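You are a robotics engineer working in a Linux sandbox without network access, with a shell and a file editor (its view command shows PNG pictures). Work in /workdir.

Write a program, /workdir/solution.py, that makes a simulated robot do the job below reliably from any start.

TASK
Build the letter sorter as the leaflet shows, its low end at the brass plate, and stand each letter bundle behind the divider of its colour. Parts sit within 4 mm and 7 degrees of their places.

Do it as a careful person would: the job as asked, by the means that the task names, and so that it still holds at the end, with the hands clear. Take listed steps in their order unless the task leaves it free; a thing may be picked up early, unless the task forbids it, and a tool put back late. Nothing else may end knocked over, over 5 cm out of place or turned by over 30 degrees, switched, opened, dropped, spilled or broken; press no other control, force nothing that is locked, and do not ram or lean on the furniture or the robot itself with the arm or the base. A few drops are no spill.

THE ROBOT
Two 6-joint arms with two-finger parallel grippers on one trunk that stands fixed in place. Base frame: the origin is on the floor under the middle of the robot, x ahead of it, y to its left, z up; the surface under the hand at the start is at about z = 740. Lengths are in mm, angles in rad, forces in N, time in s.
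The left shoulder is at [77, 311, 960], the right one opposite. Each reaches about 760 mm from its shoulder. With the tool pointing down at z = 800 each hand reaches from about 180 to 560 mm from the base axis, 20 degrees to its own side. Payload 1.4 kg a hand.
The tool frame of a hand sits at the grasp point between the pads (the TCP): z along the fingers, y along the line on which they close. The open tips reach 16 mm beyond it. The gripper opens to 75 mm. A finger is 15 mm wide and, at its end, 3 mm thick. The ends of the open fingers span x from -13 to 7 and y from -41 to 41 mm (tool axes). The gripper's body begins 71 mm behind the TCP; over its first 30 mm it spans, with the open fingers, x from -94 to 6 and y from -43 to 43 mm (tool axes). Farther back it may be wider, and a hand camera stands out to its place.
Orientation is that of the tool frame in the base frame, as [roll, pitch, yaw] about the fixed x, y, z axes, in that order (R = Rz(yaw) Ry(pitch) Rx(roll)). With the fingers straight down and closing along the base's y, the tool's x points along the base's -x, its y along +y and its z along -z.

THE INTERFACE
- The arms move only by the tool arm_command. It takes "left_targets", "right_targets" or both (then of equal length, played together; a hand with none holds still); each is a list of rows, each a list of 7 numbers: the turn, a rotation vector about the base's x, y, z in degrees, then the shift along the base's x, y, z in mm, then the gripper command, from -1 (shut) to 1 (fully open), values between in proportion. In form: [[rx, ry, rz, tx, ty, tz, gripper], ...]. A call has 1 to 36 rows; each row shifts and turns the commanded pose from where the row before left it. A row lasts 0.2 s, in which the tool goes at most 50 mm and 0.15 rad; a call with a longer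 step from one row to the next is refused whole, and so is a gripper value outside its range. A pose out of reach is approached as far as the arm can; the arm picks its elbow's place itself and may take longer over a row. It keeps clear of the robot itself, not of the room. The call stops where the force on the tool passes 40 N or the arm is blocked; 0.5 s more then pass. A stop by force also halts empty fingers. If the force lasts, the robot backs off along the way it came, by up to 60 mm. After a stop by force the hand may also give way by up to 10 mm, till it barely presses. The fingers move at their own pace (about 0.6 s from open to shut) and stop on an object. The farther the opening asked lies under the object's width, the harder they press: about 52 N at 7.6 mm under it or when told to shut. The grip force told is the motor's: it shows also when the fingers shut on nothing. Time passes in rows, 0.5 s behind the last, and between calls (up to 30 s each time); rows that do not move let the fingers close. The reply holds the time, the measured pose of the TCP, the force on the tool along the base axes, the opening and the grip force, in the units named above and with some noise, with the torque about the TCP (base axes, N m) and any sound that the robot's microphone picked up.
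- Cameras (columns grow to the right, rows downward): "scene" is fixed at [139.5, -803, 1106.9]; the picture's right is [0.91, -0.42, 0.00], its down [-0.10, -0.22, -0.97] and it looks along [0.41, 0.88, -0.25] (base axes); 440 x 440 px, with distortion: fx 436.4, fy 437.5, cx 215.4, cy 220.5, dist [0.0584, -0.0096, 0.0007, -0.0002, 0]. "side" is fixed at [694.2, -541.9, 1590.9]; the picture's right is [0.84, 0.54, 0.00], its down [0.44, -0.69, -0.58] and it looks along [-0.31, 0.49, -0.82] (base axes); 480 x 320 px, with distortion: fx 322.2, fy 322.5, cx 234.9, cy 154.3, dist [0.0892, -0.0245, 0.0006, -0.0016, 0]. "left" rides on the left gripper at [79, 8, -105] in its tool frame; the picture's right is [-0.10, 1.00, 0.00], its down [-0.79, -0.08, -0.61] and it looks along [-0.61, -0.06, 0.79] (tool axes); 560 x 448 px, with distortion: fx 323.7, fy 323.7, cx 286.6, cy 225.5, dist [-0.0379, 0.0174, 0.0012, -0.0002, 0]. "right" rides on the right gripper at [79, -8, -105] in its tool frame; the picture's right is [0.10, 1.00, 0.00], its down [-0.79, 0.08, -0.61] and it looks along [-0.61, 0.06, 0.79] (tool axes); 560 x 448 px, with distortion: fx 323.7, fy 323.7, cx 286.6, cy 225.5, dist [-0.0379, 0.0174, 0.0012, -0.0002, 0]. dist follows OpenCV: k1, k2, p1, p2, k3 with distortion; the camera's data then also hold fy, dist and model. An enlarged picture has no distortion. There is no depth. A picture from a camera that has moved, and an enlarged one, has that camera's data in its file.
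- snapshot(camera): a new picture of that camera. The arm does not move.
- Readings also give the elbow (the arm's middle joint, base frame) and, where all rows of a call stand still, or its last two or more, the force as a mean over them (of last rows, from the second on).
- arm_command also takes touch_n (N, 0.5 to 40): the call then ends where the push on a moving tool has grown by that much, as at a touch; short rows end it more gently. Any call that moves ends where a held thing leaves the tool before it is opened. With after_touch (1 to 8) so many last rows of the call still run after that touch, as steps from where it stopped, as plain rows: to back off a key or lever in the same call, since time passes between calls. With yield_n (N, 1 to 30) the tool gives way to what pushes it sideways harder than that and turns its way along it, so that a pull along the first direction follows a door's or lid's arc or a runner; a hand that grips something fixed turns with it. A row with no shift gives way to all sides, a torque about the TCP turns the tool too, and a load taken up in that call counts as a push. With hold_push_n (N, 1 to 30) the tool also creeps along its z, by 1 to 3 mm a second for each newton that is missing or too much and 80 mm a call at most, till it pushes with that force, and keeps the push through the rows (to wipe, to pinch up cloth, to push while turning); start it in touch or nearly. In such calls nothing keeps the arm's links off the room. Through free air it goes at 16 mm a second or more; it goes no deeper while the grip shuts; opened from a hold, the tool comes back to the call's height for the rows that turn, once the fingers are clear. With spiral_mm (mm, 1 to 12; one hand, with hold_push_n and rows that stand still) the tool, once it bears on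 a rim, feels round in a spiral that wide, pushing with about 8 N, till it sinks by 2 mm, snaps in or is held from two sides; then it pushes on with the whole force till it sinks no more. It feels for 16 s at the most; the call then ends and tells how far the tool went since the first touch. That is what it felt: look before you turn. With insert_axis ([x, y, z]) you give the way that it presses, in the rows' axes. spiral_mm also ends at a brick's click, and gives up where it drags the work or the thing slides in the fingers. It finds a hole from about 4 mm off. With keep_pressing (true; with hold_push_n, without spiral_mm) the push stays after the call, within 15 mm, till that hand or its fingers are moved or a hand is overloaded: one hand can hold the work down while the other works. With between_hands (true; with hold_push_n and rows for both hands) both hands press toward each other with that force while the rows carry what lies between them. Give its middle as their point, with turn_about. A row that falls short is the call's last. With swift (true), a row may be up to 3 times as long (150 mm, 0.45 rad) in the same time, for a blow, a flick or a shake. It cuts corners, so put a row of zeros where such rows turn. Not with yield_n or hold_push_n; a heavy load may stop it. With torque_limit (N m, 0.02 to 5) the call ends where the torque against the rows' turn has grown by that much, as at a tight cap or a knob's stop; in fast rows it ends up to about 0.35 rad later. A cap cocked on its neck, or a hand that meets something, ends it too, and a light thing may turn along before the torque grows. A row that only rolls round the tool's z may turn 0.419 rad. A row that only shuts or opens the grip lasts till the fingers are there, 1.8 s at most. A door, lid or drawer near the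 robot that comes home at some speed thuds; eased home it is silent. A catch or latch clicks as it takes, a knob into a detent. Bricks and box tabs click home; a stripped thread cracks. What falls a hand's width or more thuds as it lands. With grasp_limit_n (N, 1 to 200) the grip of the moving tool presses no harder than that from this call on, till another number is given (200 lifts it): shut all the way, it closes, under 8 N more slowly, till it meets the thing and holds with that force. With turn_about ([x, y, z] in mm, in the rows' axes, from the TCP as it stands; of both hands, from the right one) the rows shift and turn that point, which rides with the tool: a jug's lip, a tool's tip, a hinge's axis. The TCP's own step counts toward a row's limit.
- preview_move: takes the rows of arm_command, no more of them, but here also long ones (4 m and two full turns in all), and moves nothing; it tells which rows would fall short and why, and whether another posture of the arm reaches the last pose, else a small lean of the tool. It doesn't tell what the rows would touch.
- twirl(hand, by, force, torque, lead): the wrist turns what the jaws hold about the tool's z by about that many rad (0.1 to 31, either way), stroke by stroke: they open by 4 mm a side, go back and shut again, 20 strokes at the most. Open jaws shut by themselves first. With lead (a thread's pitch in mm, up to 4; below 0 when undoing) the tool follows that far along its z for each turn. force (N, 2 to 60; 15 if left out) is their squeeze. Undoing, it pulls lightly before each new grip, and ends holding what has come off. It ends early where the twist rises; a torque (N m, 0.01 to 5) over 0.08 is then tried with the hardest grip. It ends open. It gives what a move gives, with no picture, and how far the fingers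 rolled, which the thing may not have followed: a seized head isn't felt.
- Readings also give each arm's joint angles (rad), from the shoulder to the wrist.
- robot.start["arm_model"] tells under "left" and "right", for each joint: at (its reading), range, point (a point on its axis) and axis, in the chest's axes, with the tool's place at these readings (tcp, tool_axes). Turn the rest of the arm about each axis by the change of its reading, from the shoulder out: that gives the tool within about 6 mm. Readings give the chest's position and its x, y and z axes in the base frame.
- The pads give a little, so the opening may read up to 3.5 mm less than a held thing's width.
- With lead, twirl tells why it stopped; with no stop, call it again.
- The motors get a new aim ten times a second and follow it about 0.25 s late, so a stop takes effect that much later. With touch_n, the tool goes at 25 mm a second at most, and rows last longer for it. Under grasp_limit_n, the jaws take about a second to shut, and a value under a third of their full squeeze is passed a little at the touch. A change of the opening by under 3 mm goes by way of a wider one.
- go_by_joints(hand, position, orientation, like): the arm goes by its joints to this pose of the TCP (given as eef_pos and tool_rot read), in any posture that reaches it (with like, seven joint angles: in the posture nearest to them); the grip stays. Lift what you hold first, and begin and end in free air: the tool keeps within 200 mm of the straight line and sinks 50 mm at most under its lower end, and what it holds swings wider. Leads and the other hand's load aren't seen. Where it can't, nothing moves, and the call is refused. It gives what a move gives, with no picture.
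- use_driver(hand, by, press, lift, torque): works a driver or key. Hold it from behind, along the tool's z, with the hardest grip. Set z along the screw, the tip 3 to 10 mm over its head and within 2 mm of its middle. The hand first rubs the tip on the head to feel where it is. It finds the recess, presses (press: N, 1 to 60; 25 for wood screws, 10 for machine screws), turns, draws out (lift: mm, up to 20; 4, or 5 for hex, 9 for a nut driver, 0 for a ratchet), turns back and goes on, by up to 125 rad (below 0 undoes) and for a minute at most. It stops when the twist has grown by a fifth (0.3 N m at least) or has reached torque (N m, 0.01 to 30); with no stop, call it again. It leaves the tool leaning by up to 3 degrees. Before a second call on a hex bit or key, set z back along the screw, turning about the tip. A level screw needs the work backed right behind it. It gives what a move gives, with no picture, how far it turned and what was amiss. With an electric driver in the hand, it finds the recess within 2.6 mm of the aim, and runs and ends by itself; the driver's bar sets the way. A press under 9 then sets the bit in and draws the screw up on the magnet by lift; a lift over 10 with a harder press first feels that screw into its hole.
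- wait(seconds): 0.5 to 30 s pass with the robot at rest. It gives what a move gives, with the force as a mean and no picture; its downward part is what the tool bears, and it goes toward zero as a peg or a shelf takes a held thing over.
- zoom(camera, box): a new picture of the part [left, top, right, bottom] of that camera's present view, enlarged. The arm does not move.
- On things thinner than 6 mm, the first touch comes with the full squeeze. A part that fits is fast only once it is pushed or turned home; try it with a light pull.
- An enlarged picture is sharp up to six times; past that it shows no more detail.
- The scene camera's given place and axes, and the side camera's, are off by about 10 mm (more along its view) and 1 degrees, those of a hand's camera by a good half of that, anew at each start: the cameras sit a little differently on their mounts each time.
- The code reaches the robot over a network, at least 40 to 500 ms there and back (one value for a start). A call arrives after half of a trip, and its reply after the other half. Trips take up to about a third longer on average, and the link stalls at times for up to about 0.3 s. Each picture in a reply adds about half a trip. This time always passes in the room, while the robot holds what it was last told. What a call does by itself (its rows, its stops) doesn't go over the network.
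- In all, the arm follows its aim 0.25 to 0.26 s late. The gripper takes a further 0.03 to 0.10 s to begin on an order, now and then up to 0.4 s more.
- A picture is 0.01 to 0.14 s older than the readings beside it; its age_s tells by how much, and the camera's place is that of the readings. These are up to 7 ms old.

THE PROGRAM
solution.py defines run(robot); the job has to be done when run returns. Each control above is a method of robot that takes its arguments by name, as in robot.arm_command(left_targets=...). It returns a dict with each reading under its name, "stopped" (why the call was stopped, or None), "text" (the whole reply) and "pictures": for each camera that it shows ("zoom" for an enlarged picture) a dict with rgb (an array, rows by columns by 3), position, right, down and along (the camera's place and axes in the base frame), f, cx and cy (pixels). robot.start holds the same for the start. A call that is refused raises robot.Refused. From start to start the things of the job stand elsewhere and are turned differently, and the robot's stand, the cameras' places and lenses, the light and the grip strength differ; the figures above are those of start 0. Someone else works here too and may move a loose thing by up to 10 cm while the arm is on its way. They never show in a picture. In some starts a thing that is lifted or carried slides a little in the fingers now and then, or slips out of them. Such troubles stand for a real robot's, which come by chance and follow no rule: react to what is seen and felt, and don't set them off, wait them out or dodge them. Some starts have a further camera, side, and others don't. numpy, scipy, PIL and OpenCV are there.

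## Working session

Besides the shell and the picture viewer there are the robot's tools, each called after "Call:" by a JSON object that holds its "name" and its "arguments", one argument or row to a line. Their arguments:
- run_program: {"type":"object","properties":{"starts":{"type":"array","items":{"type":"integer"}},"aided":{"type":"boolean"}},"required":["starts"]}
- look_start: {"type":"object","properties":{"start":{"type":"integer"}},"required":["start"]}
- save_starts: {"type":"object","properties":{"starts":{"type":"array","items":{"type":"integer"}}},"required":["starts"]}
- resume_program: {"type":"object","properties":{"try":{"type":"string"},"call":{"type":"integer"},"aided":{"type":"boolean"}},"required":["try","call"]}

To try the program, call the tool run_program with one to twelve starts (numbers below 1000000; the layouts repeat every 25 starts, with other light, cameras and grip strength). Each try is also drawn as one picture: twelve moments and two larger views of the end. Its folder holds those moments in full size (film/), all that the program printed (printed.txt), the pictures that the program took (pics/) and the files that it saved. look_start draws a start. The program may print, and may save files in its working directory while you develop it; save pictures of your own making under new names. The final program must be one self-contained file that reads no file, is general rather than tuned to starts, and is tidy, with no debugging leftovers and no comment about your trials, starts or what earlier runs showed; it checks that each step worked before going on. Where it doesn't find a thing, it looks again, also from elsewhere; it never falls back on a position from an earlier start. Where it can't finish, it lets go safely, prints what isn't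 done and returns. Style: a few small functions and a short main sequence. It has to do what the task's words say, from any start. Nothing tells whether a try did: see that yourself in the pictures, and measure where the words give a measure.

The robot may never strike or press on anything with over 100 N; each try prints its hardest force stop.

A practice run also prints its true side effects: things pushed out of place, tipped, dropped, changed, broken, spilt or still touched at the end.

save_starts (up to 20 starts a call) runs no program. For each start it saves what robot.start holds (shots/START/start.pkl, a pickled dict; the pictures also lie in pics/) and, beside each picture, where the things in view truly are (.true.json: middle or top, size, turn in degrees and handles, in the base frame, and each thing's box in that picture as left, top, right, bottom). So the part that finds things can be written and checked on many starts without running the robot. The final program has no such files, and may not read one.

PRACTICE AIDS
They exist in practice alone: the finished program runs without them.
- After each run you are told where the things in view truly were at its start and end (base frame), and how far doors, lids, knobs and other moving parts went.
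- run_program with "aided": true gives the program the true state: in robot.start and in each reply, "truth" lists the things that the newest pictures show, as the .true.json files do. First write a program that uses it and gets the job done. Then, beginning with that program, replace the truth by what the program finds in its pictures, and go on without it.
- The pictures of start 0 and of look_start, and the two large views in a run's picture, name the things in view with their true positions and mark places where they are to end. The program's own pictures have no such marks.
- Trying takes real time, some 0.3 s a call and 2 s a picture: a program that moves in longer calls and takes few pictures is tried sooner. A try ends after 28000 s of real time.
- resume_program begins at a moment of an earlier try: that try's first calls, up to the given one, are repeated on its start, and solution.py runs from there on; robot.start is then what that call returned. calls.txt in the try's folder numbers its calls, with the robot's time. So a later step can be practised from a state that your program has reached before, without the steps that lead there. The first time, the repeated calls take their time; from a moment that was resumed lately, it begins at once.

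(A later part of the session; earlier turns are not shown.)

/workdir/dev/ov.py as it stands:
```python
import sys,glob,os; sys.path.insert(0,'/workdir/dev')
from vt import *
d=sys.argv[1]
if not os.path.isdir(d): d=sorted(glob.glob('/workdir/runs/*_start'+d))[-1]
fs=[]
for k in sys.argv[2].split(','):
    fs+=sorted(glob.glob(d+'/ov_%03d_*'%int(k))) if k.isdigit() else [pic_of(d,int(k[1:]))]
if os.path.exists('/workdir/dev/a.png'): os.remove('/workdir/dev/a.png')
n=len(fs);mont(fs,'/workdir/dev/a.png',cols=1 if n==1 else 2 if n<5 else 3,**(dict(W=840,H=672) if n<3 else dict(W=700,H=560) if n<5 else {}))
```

Call:
{"name": "run_program", "arguments": {
  "starts": [125,126,127,128,129,130,131,132,133,134,135,136]
}}

```text
start 125: the program ran to its end; ended at 1041 s after 496 calls; force stops 0; side effects: none; picture: runs/030_start125/film.png
truly, at the start (base frame, mm): sorter plinth middle [486.0, -50.0, 752.0], turned 90.0 degrees; stepped rail middle [595.0, 212.0, 797.0], turned -84.0 degrees; stepped rail middle [632.0, 216.0, 797.0], turned -84.0 degrees; green divider middle [521.0, 205.0, 794.0], turned -84.0 degrees; yellow divider middle [411.0, 194.0, 794.0], turned -84.0 degrees; red divider middle [558.0, 209.0, 794.0], turned -84.0 degrees; blue divider middle [448.0, 198.0, 794.0], turned -84.0 degrees; black divider middle [484.0, 201.0, 794.0], turned -84.0 degrees; green letter bundle middle [551.0, -312.0, 793.0], turned -109.0 degrees; yellow letter bundle middle [441.0, -274.0, 793.0], turned -109.0 degrees; red letter bundle middle [606.0, -331.0, 793.0], turned -109.0 degrees; blue letter bundle middle [496.0, -293.0, 793.0], turned -109.0 degrees; letter holder middle [523.0, -302.0, 753.0], turned -109.0 degrees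; board holder middle [521.0, 205.0, 751.0], turned -84.0 degrees
truly, at the end (base frame, mm): sorter plinth middle [408.0, -53.0, 752.0], turned 100.0 degrees; stepped rail middle [399.0, -4.0, 799.0], turned -170.0 degrees; stepped rail middle [416.0, -103.0, 799.0], turned -170.0 degrees; green divider middle [486.0, -40.0, 812.0], turned 100.0 degrees; yellow divider middle [447.0, -47.0, 826.0], turned -80.0 degrees; red divider middle [408.0, -53.0, 840.0], turned 100.0 degrees; blue divider middle [368.0, -60.0, 854.0], turned 100.0 degrees; black divider middle [329.0, -67.0, 868.0], turned 100.0 degrees; green letter bundle middle [466.0, -42.0, 851.0], turned -80.0 degrees; yellow letter bundle middle [426.0, -49.0, 865.0], turned 100.0 degrees; red letter bundle middle [387.0, -55.0, 879.0], turned -81.0 degrees; blue letter bundle middle [348.0, -63.0, 893.0], turned 100.0 degrees; letter holder middle [531.0, -300.0, 753.0], turned -109.0 degrees; board holder middle [510.0, 226.0, 751.0], turned -87.0 degrees
The sorter is built and filled.
calls 496 t 1040.7 cpu 269

start 126: the program ran to its end; ended at 949 s after 438 calls; force stops 0; side effects: none; picture: runs/030_start126/film.png
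truly, at the start (base frame, mm): sorter plinth middle [506.0, 22.0, 752.0], turned -76.0 degrees; stepped rail middle [584.0, 269.0, 797.0], turned -105.0 degrees; stepped rail middle [619.0, 259.0, 797.0], turned -105.0 degrees; green divider middle [512.0, 288.0, 794.0], turned -105.0 degrees; yellow divider middle [405.0, 318.0, 794.0], turned -105.0 degrees; red divider middle [548.0, 279.0, 794.0], turned -105.0 degrees; blue divider middle [441.0, 308.0, 794.0], turned -105.0 degrees; black divider middle [477.0, 298.0, 794.0], turned -105.0 degrees; green letter bundle middle [570.0, -282.0, 793.0], turned -109.0 degrees; yellow letter bundle middle [460.0, -244.0, 793.0], turned -109.0 degrees; red letter bundle middle [625.0, -301.0, 793.0], turned -109.0 degrees; blue letter bundle middle [515.0, -263.0, 793.0], turned -109.0 degrees; letter holder middle [542.0, -273.0, 753.0], turned -109.0 degrees; board holder middle [512.0, 288.0, 751.0], turned -105.0 degrees
truly, at the end (base frame, mm): sorter plinth middle [407.0, 8.0, 752.0], turned -86.0 degrees; stepped rail middle [411.0, -42.0, 799.0], turned 4.0 degrees; stepped rail middle [404.0, 58.0, 799.0], turned 4.0 degrees; green divider middle [327.0, 2.0, 812.0], turned -86.0 degrees; yellow divider middle [367.0, 5.0, 826.0], turned -86.0 degrees; red divider middle [407.0, 7.0, 840.0], turned -86.0 degrees; blue divider middle [447.0, 10.0, 854.0], turned 94.0 degrees; black divider middle [489.0, 14.0, 868.0], turned 94.0 degrees; green letter bundle middle [347.0, 4.0, 851.0], turned 94.0 degrees; yellow letter bundle middle [387.0, 6.0, 865.0], turned -86.0 degrees; red letter bundle middle [425.0, 10.0, 879.0], turned -86.0 degrees; blue letter bundle middle [465.0, 12.0, 893.0], turned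 -86.0 degrees; board holder middle [512.0, 294.0, 751.0], turned -104.0 degrees; letter holder middle [538.0, -272.0, 753.0], turned -110.0 degrees
The sorter is built and filled.
calls 438 t 948.5 cpu 254

start 127: the program ran to its end; ended at 1631 s after 669 calls; force stops 0; side effects: none; picture: runs/030_start127/film.png
truly, at the start (base frame, mm): sorter plinth middle [535.0, -122.0, 752.0], turned -92.0 degrees; stepped rail middle [594.0, 127.0, 797.0], turned -106.0 degrees; stepped rail middle [630.0, 117.0, 797.0], turned -106.0 degrees; green divider middle [523.0, 148.0, 794.0], turned -106.0 degrees; yellow divider middle [417.0, 180.0, 794.0], turned -106.0 degrees; red divider middle [559.0, 138.0, 794.0], turned -106.0 degrees; blue divider middle [452.0, 169.0, 794.0], turned -106.0 degrees; black divider middle [488.0, 159.0, 794.0], turned -106.0 degrees; green letter bundle middle [578.0, -326.0, 793.0], turned -86.0 degrees; yellow letter bundle middle [463.0, -334.0, 793.0], turned -86.0 degrees; red letter bundle middle [636.0, -321.0, 793.0], turned -86.0 degrees; blue letter bundle middle [520.0, -330.0, 793.0], turned -86.0 degrees; letter holder middle [549.0, -328.0, 753.0], turned -86.0 degrees; board holder middle [523.0, 148.0, 751.0], turned -106.0 degrees
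truly, at the end (base frame, mm): sorter plinth middle [448.0, -25.0, 752.0], turned -93.0 degrees; stepped rail middle [446.0, -75.0, 799.0], turned -3.0 degrees; stepped rail middle [451.0, 25.0, 799.0], turned -3.0 degrees; green divider middle [368.0, -22.0, 812.0], turned -93.0 degrees; yellow divider middle [408.0, -24.0, 826.0], turned -93.0 degrees; red divider middle [448.0, -26.0, 840.0], turned -93.0 degrees; blue divider middle [488.0, -27.0, 854.0], turned -93.0 degrees; black divider middle [528.0, -29.0, 868.0], turned 87.0 degrees; green letter bundle middle [388.0, -22.0, 851.0], turned -93.0 degrees; yellow letter bundle middle [427.0, -26.0, 865.0], turned -93.0 degrees; red letter bundle middle [470.0, -27.0, 879.0], turned 87.0 degrees; blue letter bundle middle [507.0, -28.0, 893.0], turned 87.0 degrees; letter holder middle [551.0, -332.0, 753.0], turned -86.0 degrees; board holder middle [570.0, 180.0, 751.0], turned -103.0 degrees
Trouble: the first rail has not gone in.
Trouble: the first rail has not gone in.
Trouble: the first rail has not gone in.
The sorter is built and filled.
calls 669 t 1630.3 cpu 375

start 128: the program ran to its end; ended at 848 s after 385 calls; force stops 0; side effects: none; picture: runs/030_start128/film.png
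truly, at the start (base frame, mm): sorter plinth middle [468.0, -5.0, 752.0], turned -178.0 degrees; stepped rail middle [567.0, 322.0, 797.0], turned -67.0 degrees; stepped rail middle [601.0, 336.0, 797.0], turned -67.0 degrees; green divider middle [499.0, 293.0, 794.0], turned -67.0 degrees; yellow divider middle [397.0, 249.0, 794.0], turned -67.0 degrees; red divider middle [533.0, 307.0, 794.0], turned -67.0 degrees; blue divider middle [431.0, 264.0, 794.0], turned -67.0 degrees; black divider middle [465.0, 278.0, 794.0], turned -67.0 degrees; green letter bundle middle [536.0, -259.0, 793.0], turned -83.0 degrees; yellow letter bundle middle [421.0, -274.0, 793.0], turned -83.0 degrees; red letter bundle middle [594.0, -251.0, 793.0], turned -83.0 degrees; blue letter bundle middle [479.0, -266.0, 793.0], turned -83.0 degrees; letter holder middle [507.0, -262.0, 753.0], turned -83.0 degrees; board holder middle [499.0, 293.0, 751.0], turned -67.0 degrees
truly, at the end (base frame, mm): sorter plinth middle [390.0, -21.0, 752.0], turned -178.0 degrees; stepped rail middle [340.0, -23.0, 799.0], turned -88.0 degrees; stepped rail middle [440.0, -19.0, 799.0], turned -88.0 degrees; green divider middle [386.0, 58.0, 812.0], turned -178.0 degrees; yellow divider middle [388.0, 19.0, 826.0], turned 2.0 degrees; red divider middle [390.0, -21.0, 840.0], turned 2.0 degrees; blue divider middle [392.0, -61.0, 854.0], turned 2.0 degrees; black divider middle [394.0, -103.0, 868.0], turned 2.0 degrees; green letter bundle middle [388.0, 38.0, 851.0], turned -177.0 degrees; yellow letter bundle middle [391.0, -1.0, 865.0], turned -178.0 degrees; red letter bundle middle [391.0, -40.0, 879.0], turned -177.0 degrees; blue letter bundle middle [393.0, -80.0, 893.0],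 turned -177.0 degrees; board holder middle [492.0, 291.0, 751.0], turned -68.0 degrees; letter holder middle [521.0, -262.0, 753.0], turned -84.0 degrees
The sorter is built and filled.
calls 385 t 848.4 cpu 268

start 129: the program ran to its end; ended at 885 s after 436 calls; force stops 0; side effects: none; picture: runs/030_start129/film.png
truly, at the start (base frame, mm): sorter plinth middle [503.0, -69.0, 752.0], turned -85.0 degrees; stepped rail middle [549.0, 176.0, 797.0], turned -99.0 degrees; stepped rail middle [586.0, 170.0, 797.0], turned -99.0 degrees; green divider middle [476.0, 188.0, 794.0], turned -99.0 degrees; yellow divider middle [366.0, 205.0, 794.0], turned -99.0 degrees; red divider middle [513.0, 182.0, 794.0], turned -99.0 degrees; blue divider middle [403.0, 199.0, 794.0], turned -99.0 degrees; black divider middle [439.0, 193.0, 794.0], turned -99.0 degrees; green letter bundle middle [523.0, -321.0, 793.0], turned -88.0 degrees; yellow letter bundle middle [407.0, -325.0, 793.0], turned -88.0 degrees; red letter bundle middle [581.0, -318.0, 793.0], turned -88.0 degrees; blue letter bundle middle [465.0, -323.0, 793.0], turned -88.0 degrees; letter holder middle [494.0, -322.0, 753.0], turned -88.0 degrees; board holder middle [476.0, 188.0, 751.0], turned -99.0 degrees
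truly, at the end (base frame, mm): sorter plinth middle [390.0, -28.0, 752.0], turned -96.0 degrees; stepped rail middle [386.0, -78.0, 799.0], turned -6.0 degrees; stepped rail middle [396.0, 22.0, 799.0], turned -6.0 degrees; green divider middle [311.0, -21.0, 812.0], turned -96.0 degrees; yellow divider middle [351.0, -25.0, 826.0], turned -96.0 degrees; red divider middle [391.0, -28.0, 840.0], turned -96.0 degrees; blue divider middle [430.0, -32.0, 854.0], turned -96.0 degrees; black divider middle [472.0, -36.0, 868.0], turned -96.0 degrees; green letter bundle middle [331.0, -23.0, 851.0], turned -96.0 degrees; yellow letter bundle middle [371.0, -26.0, 865.0], turned -95.0 degrees; red letter bundle middle [411.0, -31.0, 879.0], turned 85.0 degrees; blue letter bundle middle [451.0, -35.0, 893.0], turned -95.0 degrees; letter holder middle [497.0, -321.0, 753.0], turned -88.0 degrees; board holder middle [496.0, 180.0, 751.0], turned -104.0 degrees
The sorter is built and filled.
calls 436 t 884.7 cpu 273

start 130: the program ran to its end; ended at 1065 s after 441 calls; force stops 0; side effects: none; picture: runs/030_start130/film.png
truly, at the start (base frame, mm): sorter plinth middle [447.0, -93.0, 752.0], turned -98.0 degrees; stepped rail middle [562.0, 157.0, 797.0], turned -104.0 degrees; stepped rail middle [598.0, 148.0, 797.0], turned -104.0 degrees; green divider middle [490.0, 174.0, 794.0], turned -104.0 degrees; yellow divider middle [382.0, 200.0, 794.0], turned -104.0 degrees; red divider middle [526.0, 165.0, 794.0], turned -104.0 degrees; blue divider middle [418.0, 192.0, 794.0], turned -104.0 degrees; black divider middle [454.0, 183.0, 794.0], turned -104.0 degrees; green letter bundle middle [554.0, -312.0, 793.0], turned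 -86.0 degrees; yellow letter bundle middle [438.0, -320.0, 793.0], turned -86.0 degrees; red letter bundle middle [612.0, -307.0, 793.0], turned -86.0 degrees; blue letter bundle middle [496.0, -316.0, 793.0], turned -86.0 degrees; letter holder middle [525.0, -314.0, 753.0], turned -86.0 degrees; board holder middle [490.0, 174.0, 751.0], turned -104.0 degrees
truly, at the end (base frame, mm): sorter plinth middle [408.0, -33.0, 752.0], turned -97.0 degrees; stepped rail middle [402.0, -83.0, 799.0], turned -7.0 degrees; stepped rail middle [414.0, 16.0, 799.0], turned -7.0 degrees; green divider middle [329.0, -24.0, 812.0], turned -97.0 degrees; yellow divider middle [368.0, -28.0, 826.0], turned -97.0 degrees; red divider middle [408.0, -33.0, 840.0], turned -97.0 degrees; blue divider middle [448.0, -38.0, 854.0], turned -97.0 degrees; black divider middle [490.0, -43.0, 868.0], turned -97.0 degrees; green letter bundle middle [348.0, -27.0, 851.0], turned -97.0 degrees; yellow letter bundle middle [388.0, -32.0, 865.0], turned -97.0 degrees; red letter bundle middle [429.0, -35.0, 879.0], turned 83.0 degrees; blue letter bundle middle [468.0, -41.0, 893.0], turned -97.0 degrees; letter holder middle [529.0, -314.0, 753.0], turned -86.0 degrees; board holder middle [512.0, 172.0, 751.0], turned -107.0 degrees
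The sorter is built and filled.
calls 441 t 1065.2 cpu 304

start 131: the program ran to its end; ended at 790 s after 373 calls; force stops 0; side effects: none; picture: runs/030_start131/film.png
truly, at the start (base frame, mm): sorter plinth middle [442.0, -72.0, 752.0], turned -88.0 degrees; stepped rail middle [606.0, 155.0, 797.0], turned -97.0 degrees; stepped rail middle [642.0, 151.0, 797.0], turned -97.0 degrees; green divider middle [532.0, 165.0, 794.0], turned -97.0 degrees; yellow divider middle [422.0, 179.0, 794.0], turned -97.0 degrees; red divider middle [569.0, 160.0, 794.0], turned -97.0 degrees; blue divider middle [459.0, 174.0, 794.0], turned -97.0 degrees; black divider middle [496.0, 170.0, 794.0], turned -97.0 degrees; green letter bundle middle [491.0, -310.0, 793.0], turned -107.0 degrees; yellow letter bundle middle [380.0, -276.0, 793.0], turned -107.0 degrees; red letter bundle middle [546.0, -328.0, 793.0], turned -107.0 degrees; blue letter bundle middle [435.0, -293.0, 793.0], turned -107.0 degrees; letter holder middle [463.0, -302.0, 753.0], turned -107.0 degrees; board holder middle [532.0, 165.0, 751.0], turned -97.0 degrees
truly, at the end (base frame, mm): sorter plinth middle [408.0, -30.0, 752.0], turned -99.0 degrees; stepped rail middle [401.0, -80.0, 799.0], turned -9.0 degrees; stepped rail middle [416.0, 19.0, 799.0], turned -9.0 degrees; green divider middle [330.0, -19.0, 812.0], turned -99.0 degrees; yellow divider middle [368.0, -24.0, 826.0], turned -99.0 degrees; red divider middle [408.0, -30.0, 840.0], turned -99.0 degrees; blue divider middle [448.0, -37.0, 854.0], turned -99.0 degrees; black divider middle [489.0, -43.0, 868.0], turned -99.0 degrees; green letter bundle middle [348.0, -21.0, 851.0], turned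 -99.0 degrees; yellow letter bundle middle [387.0, -26.0, 865.0], turned -98.0 degrees; red letter bundle middle [428.0, -33.0, 879.0], turned -98.0 degrees; blue letter bundle middle [467.0, -38.0, 893.0], turned -99.0 degrees; letter holder middle [463.0, -302.0, 753.0], turned -107.0 degrees; board holder middle [527.0, 166.0, 751.0], turned -98.0 degrees
The sorter is built and filled.
calls 373 t 789.8 cpu 283

start 132: the program ran to its end; ended at 808 s after 412 calls; force stops 0; side effects: none; picture: runs/030_start132/film.png
truly, at the start (base frame, mm): sorter plinth middle [504.0, -29.0, 752.0], turned -95.0 degrees; stepped rail middle [526.0, 211.0, 797.0], turned -88.0 degrees; stepped rail middle [563.0, 212.0, 797.0], turned -88.0 degrees; green divider middle [452.0, 209.0, 794.0], turned -88.0 degrees; yellow divider middle [341.0, 206.0, 794.0], turned -88.0 degrees; red divider middle [489.0, 210.0, 794.0], turned -88.0 degrees; blue divider middle [378.0, 207.0, 794.0], turned -88.0 degrees; black divider middle [415.0, 208.0, 794.0], turned -88.0 degrees; green letter bundle middle [568.0, -279.0, 793.0], turned -104.0 degrees; yellow letter bundle middle [455.0, -252.0, 793.0], turned -104.0 degrees; red letter bundle middle [624.0, -293.0, 793.0], turned -104.0 degrees; blue letter bundle middle [512.0, -265.0, 793.0], turned -104.0 degrees; board holder middle [452.0, 209.0, 751.0], turned -88.0 degrees; letter holder middle [540.0, -272.0, 753.0], turned -104.0 degrees
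truly, at the end (base frame, mm): sorter plinth middle [399.0, -19.0, 752.0], turned -97.0 degrees; stepped rail middle [394.0, -69.0, 799.0], turned -7.0 degrees; stepped rail middle [405.0, 30.0, 799.0], turned -7.0 degrees; green divider middle [320.0, -11.0, 812.0], turned -96.0 degrees; yellow divider middle [359.0, -15.0, 826.0], turned -97.0 degrees; red divider middle [399.0, -19.0, 840.0], turned -97.0 degrees; blue divider middle [439.0, -24.0, 854.0], turned -97.0 degrees; black divider middle [480.0, -29.0, 868.0], turned -97.0 degrees; green letter bundle middle [339.0, -12.0, 851.0], turned -97.0 degrees; yellow letter bundle middle [379.0, -17.0, 865.0], turned -96.0 degrees; red letter bundle middle [418.0, -21.0, 879.0], turned -97.0 degrees; blue letter bundle middle [457.0, -28.0, 893.0], turned -97.0 degrees; board holder middle [439.0, 209.0, 751.0], turned -89.0 degrees; letter holder middle [537.0, -275.0, 753.0], turned -104.0 degrees
The sorter is built and filled.
calls 412 t 808.2 cpu 253

start 133: the program ran to its end; ended at 808 s after 393 calls; force stops 0; side effects: none; picture: runs/030_start133/film.png
truly, at the start (base frame, mm): sorter plinth middle [482.0, 8.0, 752.0], turned -89.0 degrees; stepped rail middle [540.0, 235.0, 797.0], turned -102.0 degrees; stepped rail middle [576.0, 227.0, 797.0], turned -102.0 degrees; green divider middle [467.0, 251.0, 794.0], turned -102.0 degrees; yellow divider middle [359.0, 274.0, 794.0], turned -102.0 degrees; red divider middle [504.0, 243.0, 794.0], turned -102.0 degrees; blue divider middle [395.0, 267.0, 794.0], turned -102.0 degrees; black divider middle [431.0, 259.0, 794.0], turned -102.0 degrees; green letter bundle middle [560.0, -229.0, 793.0], turned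 -73.0 degrees; yellow letter bundle middle [449.0, -263.0, 793.0], turned -73.0 degrees; red letter bundle middle [616.0, -212.0, 793.0], turned -73.0 degrees; blue letter bundle middle [505.0, -246.0, 793.0], turned -73.0 degrees; board holder middle [467.0, 251.0, 751.0], turned -102.0 degrees; letter holder middle [533.0, -238.0, 753.0], turned -73.0 degrees; sorter leaflet middle [765.0, 125.0, 873.0], turned -87.0 degrees
truly, at the end (base frame, mm): sorter plinth middle [408.0, -2.0, 752.0], turned -78.0 degrees; stepped rail middle [419.0, -51.0, 799.0], turned 12.0 degrees; stepped rail middle [398.0, 47.0, 799.0], turned 12.0 degrees; green divider middle [330.0, -19.0, 812.0], turned -78.0 degrees; yellow divider middle [369.0, -11.0, 826.0], turned -78.0 degrees; red divider middle [408.0, -2.0, 840.0], turned -78.0 degrees; blue divider middle [447.0, 7.0, 854.0], turned -78.0 degrees; black divider middle [486.0, 15.0, 868.0], turned -78.0 degrees; green letter bundle middle [349.0, -15.0, 851.0], turned -78.0 degrees; yellow letter bundle middle [388.0, -5.0, 865.0], turned -78.0 degrees; red letter bundle middle [428.0, 3.0, 879.0], turned 102.0 degrees; blue letter bundle middle [467.0, 11.0, 893.0], turned 101.0 degrees; board holder middle [456.0, 253.0, 751.0], turned -103.0 degrees; letter holder middle [545.0, -236.0, 753.0], turned -73.0 degrees
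The sorter is built and filled.
calls 393 t 807.7 cpu 248

start 134: the program ran to its end; ended at 835 s after 396 calls; force stops 0; side effects: none; picture: runs/030_start134/film.png
truly, at the start (base frame, mm): sorter plinth middle [435.0, -90.0, 752.0], turned -98.0 degrees; stepped rail middle [507.0, 161.0, 797.0], turned -107.0 degrees; stepped rail middle [542.0, 150.0, 797.0], turned -107.0 degrees; green divider middle [436.0, 182.0, 794.0], turned -107.0 degrees; yellow divider middle [330.0, 215.0, 794.0], turned -107.0 degrees; red divider middle [471.0, 172.0, 794.0], turned -107.0 degrees; blue divider middle [365.0, 204.0, 794.0], turned -107.0 degrees; black divider middle [401.0, 193.0, 794.0], turned -107.0 degrees; green letter bundle middle [434.0, -332.0, 793.0], turned -98.0 degrees; yellow letter bundle middle [319.0, -316.0, 793.0], turned -98.0 degrees; red letter bundle middle [491.0, -340.0, 793.0], turned -98.0 degrees; blue letter bundle middle [376.0, -324.0, 793.0], turned -98.0 degrees; letter holder middle [405.0, -328.0, 753.0], turned -98.0 degrees; board holder middle [436.0, 182.0, 751.0], turned -107.0 degrees
truly, at the end (base frame, mm): sorter plinth middle [361.0, -67.0, 752.0], turned -99.0 degrees; stepped rail middle [354.0, -117.0, 799.0], turned -9.0 degrees; stepped rail middle [370.0, -18.0, 799.0], turned -9.0 degrees; green divider middle [283.0, -55.0, 812.0], turned -99.0 degrees; yellow divider middle [322.0, -61.0, 826.0], turned -99.0 degrees; red divider middle [362.0, -67.0, 840.0], turned -99.0 degrees; blue divider middle [401.0, -74.0, 854.0], turned -99.0 degrees; black divider middle [441.0, -80.0, 868.0], turned -99.0 degrees; green letter bundle middle [303.0, -57.0, 851.0],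 turned -99.0 degrees; yellow letter bundle middle [342.0, -65.0, 865.0], turned -99.0 degrees; red letter bundle middle [380.0, -70.0, 879.0], turned -100.0 degrees; blue letter bundle middle [421.0, -79.0, 893.0], turned -99.0 degrees; letter holder middle [405.0, -328.0, 753.0], turned -98.0 degrees; board holder middle [422.0, 186.0, 751.0], turned -107.0 degrees
DROP 65 [('first rail', array([318., -12., 915.]))] stopped in row 9 (
Trouble: the left hand was stopped in row 9 (left hand): the held thing left the tool.
The sorter is built and filled.
calls 396 t 835.1 cpu 324

start 135: the program ran to its end; ended at 1100 s after 403 calls; force stops 0; side effects: none; picture: runs/030_start135/film.png
truly, at the start (base frame, mm): sorter plinth middle [451.0, 5.0, 752.0], turned -113.0 degrees; stepped rail middle [488.0, 264.0, 797.0], turned -106.0 degrees; stepped rail middle [524.0, 254.0, 797.0], turned -106.0 degrees; green divider middle [417.0, 285.0, 794.0], turned -106.0 degrees; yellow divider middle [311.0, 315.0, 794.0], turned -106.0 degrees; red divider middle [453.0, 275.0, 794.0], turned -106.0 degrees; blue divider middle [346.0, 305.0, 794.0], turned -106.0 degrees; black divider middle [382.0, 295.0, 794.0], turned -106.0 degrees; green letter bundle middle [467.0, -289.0, 793.0], turned -111.0 degrees; yellow letter bundle middle [359.0, -248.0, 793.0], turned -111.0 degrees; red letter bundle middle [522.0, -309.0, 793.0], turned -111.0 degrees; blue letter bundle middle [413.0, -269.0, 793.0], turned -111.0 degrees; board holder middle [417.0, 285.0, 751.0], turned -106.0 degrees; letter holder middle [440.0, -279.0, 753.0], turned -111.0 degrees
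truly, at the end (base frame, mm): sorter plinth middle [364.0, -13.0, 752.0], turned -105.0 degrees; stepped rail middle [352.0, -61.0, 799.0], turned -16.0 degrees; stepped rail middle [378.0, 35.0, 799.0], turned -16.0 degrees; green divider middle [288.0, 9.0, 812.0], turned -105.0 degrees; yellow divider middle [326.0, -3.0, 826.0], turned -105.0 degrees; red divider middle [365.0, -13.0, 840.0], turned -105.0 degrees; blue divider middle [403.0, -24.0, 854.0], turned -105.0 degrees; black divider middle [442.0, -34.0, 868.0], turned -105.0 degrees; green letter bundle middle [437.0, -273.0, 777.0], turned -110.0 degrees; yellow letter bundle middle [359.0, -248.0, 793.0], turned -111.0 degrees; red letter bundle middle [382.0, -19.0, 879.0], turned -105.0 degrees; blue letter bundle middle [424.0, -30.0, 893.0], turned -106.0 degrees; board holder middle [417.0, 285.0, 751.0], turned -106.0 degrees; letter holder middle [440.0, -279.0, 753.0], turned -111.0 degrees
DROP 313 [('green bundle', array([ 472., -287.,  846.]))] stopped in row 9 (
Trouble: the right hand was stopped in row 9 (right hand): the held thing left the tool.
Trouble: the green bundle lies where it cannot be gripped.
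Trouble: the green bundle lies where it cannot be gripped.
Trouble: the green bundle lies where it cannot be gripped.
Trouble: the green bundle lies where it cannot be gripped.
Trouble: the green bundle lies where it cannot be gripped.
Trouble: the green bundle lies where it cannot be gripped.
Trouble: the green bundle lies where it cannot be gripped.
Trouble: the green bundle lies where it cannot be gripped.
Trouble: the green bundle lies where it cannot be gripped.
Trouble: the green bundle lies where it cannot be gripped.
Trouble: the green bundle lies where it cannot be gripped.
Giving up: the green bundle lies where it cannot be gripped.
Not in place: green bundle, yellow bundle.
calls 403 t 1100.2 cpu 516

start 136: the program ran to its end; ended at 947 s after 448 calls; force stops 0; side effects: none; picture: runs/030_start136/film.png
truly, at the start (base frame, mm): sorter plinth middle [517.0, -47.0, 752.0], turned -99.0 degrees; stepped rail middle [593.0, 224.0, 797.0], turned -106.0 degrees; stepped rail middle [629.0, 213.0, 797.0], turned -106.0 degrees; green divider middle [522.0, 244.0, 794.0], turned -106.0 degrees; yellow divider middle [415.0, 275.0, 794.0], turned -106.0 degrees; red divider middle [558.0, 234.0, 794.0], turned -106.0 degrees; blue divider middle [451.0, 265.0, 794.0], turned -106.0 degrees; black divider middle [486.0, 254.0, 794.0], turned -106.0 degrees; green letter bundle middle [546.0, -274.0, 793.0], turned -97.0 degrees; yellow letter bundle middle [431.0, -261.0, 793.0], turned -97.0 degrees; red letter bundle middle [604.0, -281.0, 793.0], turned -97.0 degrees; blue letter bundle middle [489.0, -268.0, 793.0], turned -97.0 degrees; letter holder middle [517.0, -271.0, 753.0], turned -97.0 degrees; board holder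 middle [522.0, 244.0, 751.0], turned -106.0 degrees
truly, at the end (base frame, mm): sorter plinth middle [402.0, -35.0, 752.0], turned -99.0 degrees; stepped rail middle [395.0, -85.0, 799.0], turned -9.0 degrees; stepped rail middle [410.0, 14.0, 799.0], turned -9.0 degrees; green divider middle [323.0, -24.0, 812.0], turned -99.0 degrees; yellow divider middle [363.0, -30.0, 826.0], turned -99.0 degrees; red divider middle [403.0, -35.0, 840.0], turned -99.0 degrees; blue divider middle [442.0, -42.0, 854.0], turned -99.0 degrees; black divider middle [483.0, -48.0, 868.0], turned -99.0 degrees; green letter bundle middle [343.0, -26.0, 851.0], turned -99.0 degrees; yellow letter bundle middle [382.0, -32.0, 865.0], turned -99.0 degrees; red letter bundle middle [423.0, -39.0, 879.0], turned -99.0 degrees; blue letter bundle middle [463.0, -46.0, 893.0], turned -99.0 degrees; letter holder middle [524.0, -270.0, 753.0], turned -97.0 degrees; board holder middle [517.0, 241.0, 751.0], turned -106.0 degrees
Trouble: the black divider has not gone in.
Trouble: the black divider has not gone in.
The sorter is built and filled.
calls 448 t 946.6 cpu 251
```

```bash
cd /workdir; grep -e 'make_out.*mid' -e best_fetch -e STOPPED runs/030_start135/log.txt | cut -c1-200 | head; python3 dev/ov.py runs/030_start135 $(grep -m1 'make_out.*mid' runs/030_start135/log.txt | awk '{print $1}'); grep -e ' slide ' -e '!! build' runs/030_start127/log.txt | cut -c1-120
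```

```text
313  608    STOPPED stopped in row 9 (right hand): the held thing left the tool; the commanded pose is now the measured one t: 607.6 | left_eef_pos: [215.2, 243.8, 1006.9] | left_tool_rot: [-3.03, 0.7
321  628     make_out None mid [443.6 -271.1 776.9] y [0.1 0.1 10] z [-9.3 3.7 0]
321  628    best_fetch -inf right at [-52 0 14] z [-3 0 9] y [0 10 0] slant 0.0 open 40 world at [491.6 -234.1 776.2] z [-7 7 -0] y [0 0 10] [0 94 37 90]
329  667     make_out None mid [445.3 -274 777.2] y [0 0.1 10] z [-9.3 3.8 -0]
329  667    best_fetch -inf right at [-52 0 14] z [-3 0 9] y [0 10 0] slant 0.0 open 40 world at [493.7 -237.6 776.7] z [-7 7 -0] y [0 0 10] [0 93 38 92]
337  709     make_out None mid [442.7 -274 776.5] y [-0.1 0 10] z [-9.3 3.8 -0.1]
337  709    best_fetch -inf right at [-52 0 14] z [-3 0 9] y [0 10 0] slant 0.0 open 40 world at [491 -237.5 777.1] z [-7 7 -0] y [0 0 10] [-1 93 37 90]
345  749     make_out None mid [445.2 -271.1 776.9] y [0 0 10] z [-9.2 3.9 -0]
345  749    best_fetch -inf right at [-52 0 14] z [-3 0 9] y [0 10 0] slant 0.0 open 40 world at [494 -235.3 777.2] z [-7 7 -0] y [0 0 10] [-1 94 37 91]
353  794     make_out None mid [447.8 -267.6 776.9] y [0 -0.1 10] z [-9.2 4 0]
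 17   52   slide plinth [0 0 0 -90 45 0]
 41  108   slide dragged [-92.8 40.8 0]
 41  108   slide board holder [0 0 0 -40 45 0]
 57  158   slide dragged [-34.6 23.7 -0]
 57  158   slide plinth [0 0 0 0 15 0]
 70  199   slide dragged [-92.6 49.9 0]
 70  199   slide board holder [0 0 0 0 45 0]
 91  253   slide dragged [-35.4 70.8 -0]
 91  253   slide plinth [0 0 0 10 45 0]
108  300   slide dragged [-84.5 88.6 0]
138  362   !! build the first rail has not gone in
138  362   slide plinth [0 0 0 0 15 0]
151  399   slide dragged [-85.2 98.7 -0]
168  440   !! build the first rail has not gone in
181  470   !! build the first rail has not gone in
203  512   slide board holder [0 0 0 20 -15 0]
222  551   slide dragged [-4 56.8 -0]
222  551   slide board holder [0 0 0 -30 45 0]
236  596   slide dragged [-27.1 97.1 -0]
236  596   slide board holder [0 0 0 10 -30 0]
252  643   slide dragged [-18.2 91.4 -0]
252  643   slide board holder [0 0 0 -20 15 0]
266  679   slide dragged [-38.1 97 -0]
398  981   slide board holder [0 0 0 40 -45 0]
415 1019   slide dragged [1.5 67.8 0]
415 1019   slide board holder [0 0 0 0 -15 0]
428 1054   slide dragged [0.3 62.7 0]
428 1054   slide board holder [0 0 0 0 -15 0]
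443 1090   slide dragged [-1.6 53.3 0]
443 1090   slide board holder [0 0 0 20 -15 0]
462 1135   slide dragged [35.4 34.8 0]
462 1135   slide board holder [0 0 0 -10 0 0]
475 1169   slide dragged [35.7 33.9 0]
505 1233   slide letter holder [0 0 0 -90 -45 0]
526 1284   slide dragged [-93.2 -42.2 0]
617 1497   slide letter holder [0 0 0 90 45 0]
636 1542   slide dragged [0.9 -4.9 0]
```

View /workdir/dev/a.png

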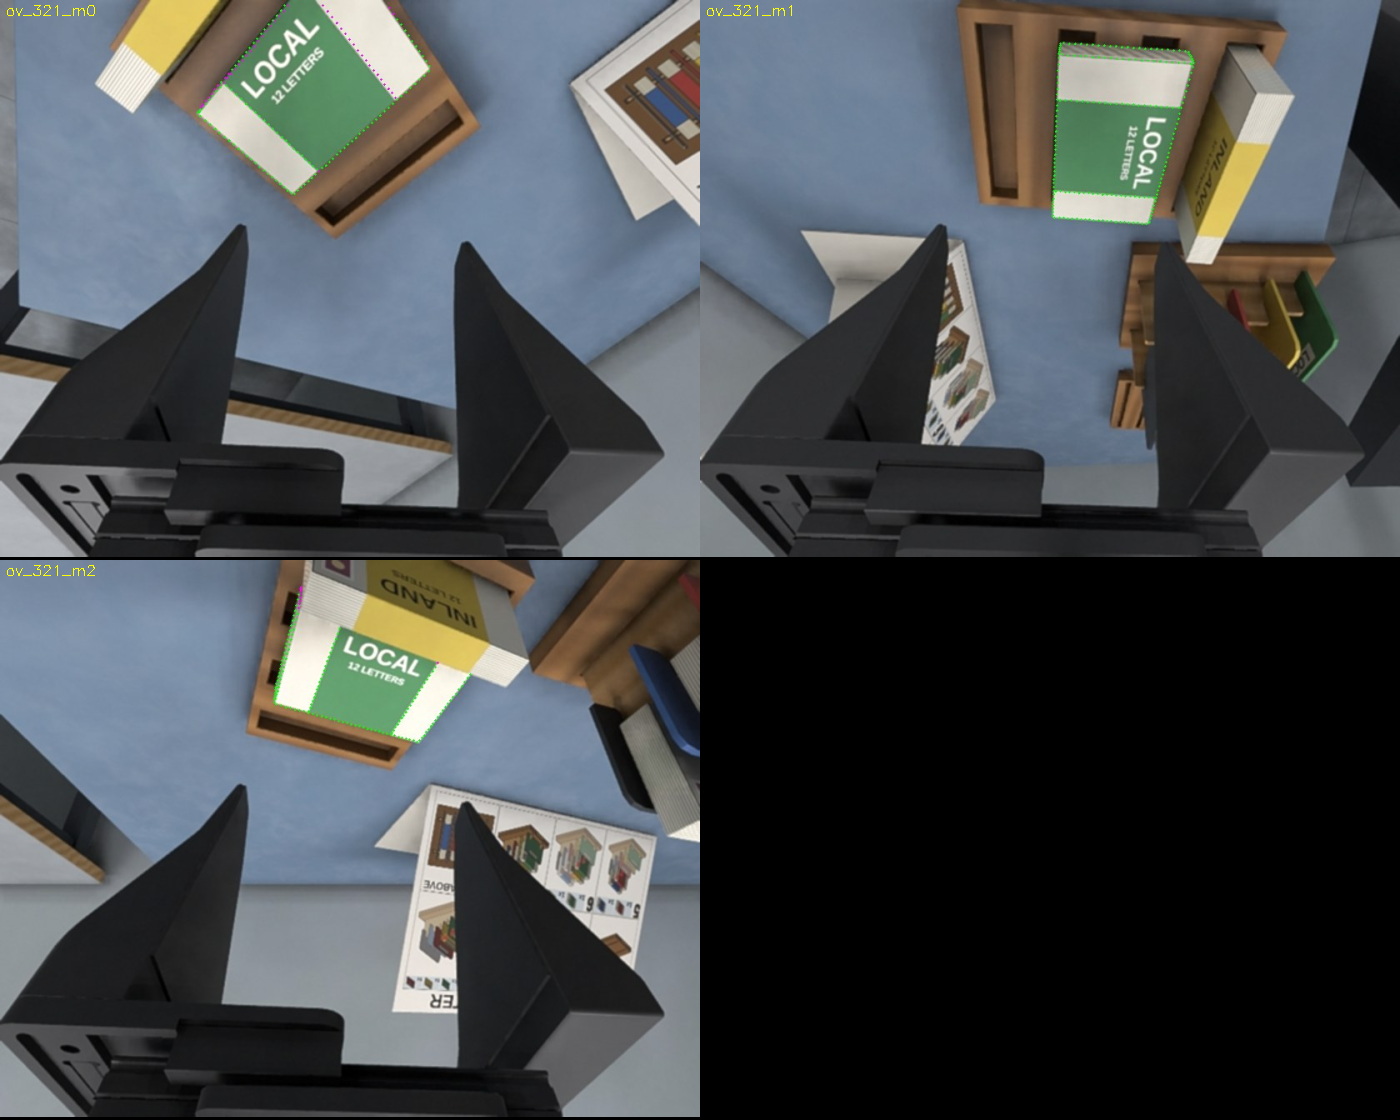

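```bash
cd /workdir; ls dev/*.py | tr '\n' ' '; grep -l 'robot.start' dev/*.py; sed -n '310,323p' runs/030_start135/calls.txt | cut -c1-150; ls runs/030_start135 | grep 321
```

```text
dev/common.py dev/dbg.py dev/drops.py dev/drops2.py dev/dummy.py dev/e1.py dev/e2.py dev/e3.py dev/e30.py dev/e4.py dev/e5.py dev/ed.py dev/fake.py dev/fin.py dev/kin_test.py dev/lib0.py dev/mkres.py dev/mont.py dev/moved.py dev/ov.py dev/quick.py dev/r1.py dev/r2.py dev/r3.py dev/r4.py dev/r5.py dev/r6.py dev/r7.py dev/r8.py dev/rect.py dev/res.py dev/s_drop.py dev/solution_025.py dev/study.py dev/t1.py dev/t10.py dev/t11.py dev/t12.py dev/t13.py dev/t14.py dev/t15.py dev/t16.py dev/t17.py dev/t18.py dev/t19.py dev/t2.py dev/t20.py dev/t21.py dev/t22.py dev/t3.py dev/t30.py dev/t31.py dev/t32.py dev/t4.py dev/t5.py dev/t6.py dev/t7.py dev/t8.py dev/t9.py dev/vt.py dev/werr.py dev/e1.py
dev/lib0.py
dev/mkres.py
dev/res.py
dev/solution_025.py
310 601.6 s arm_command
311 603.6 s arm_command
312 603.7 s zoom
313 607.6 s arm_command
314 611.6 s arm_command
315 617.8 s arm_command
316 617.8 s zoom
317 618.0 s zoom
318 624.2 s arm_command
319 624.3 s zoom
320 628.5 s arm_command
321 628.6 s zoom
322 653.4 s arm_command
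323 656.0 s arm_command
ov_321_m0.jpg
ov_321_m1.jpg
ov_321_m2.jpg
st_321_M.pkl
st_321_m.pkl
views_321.pkl
```

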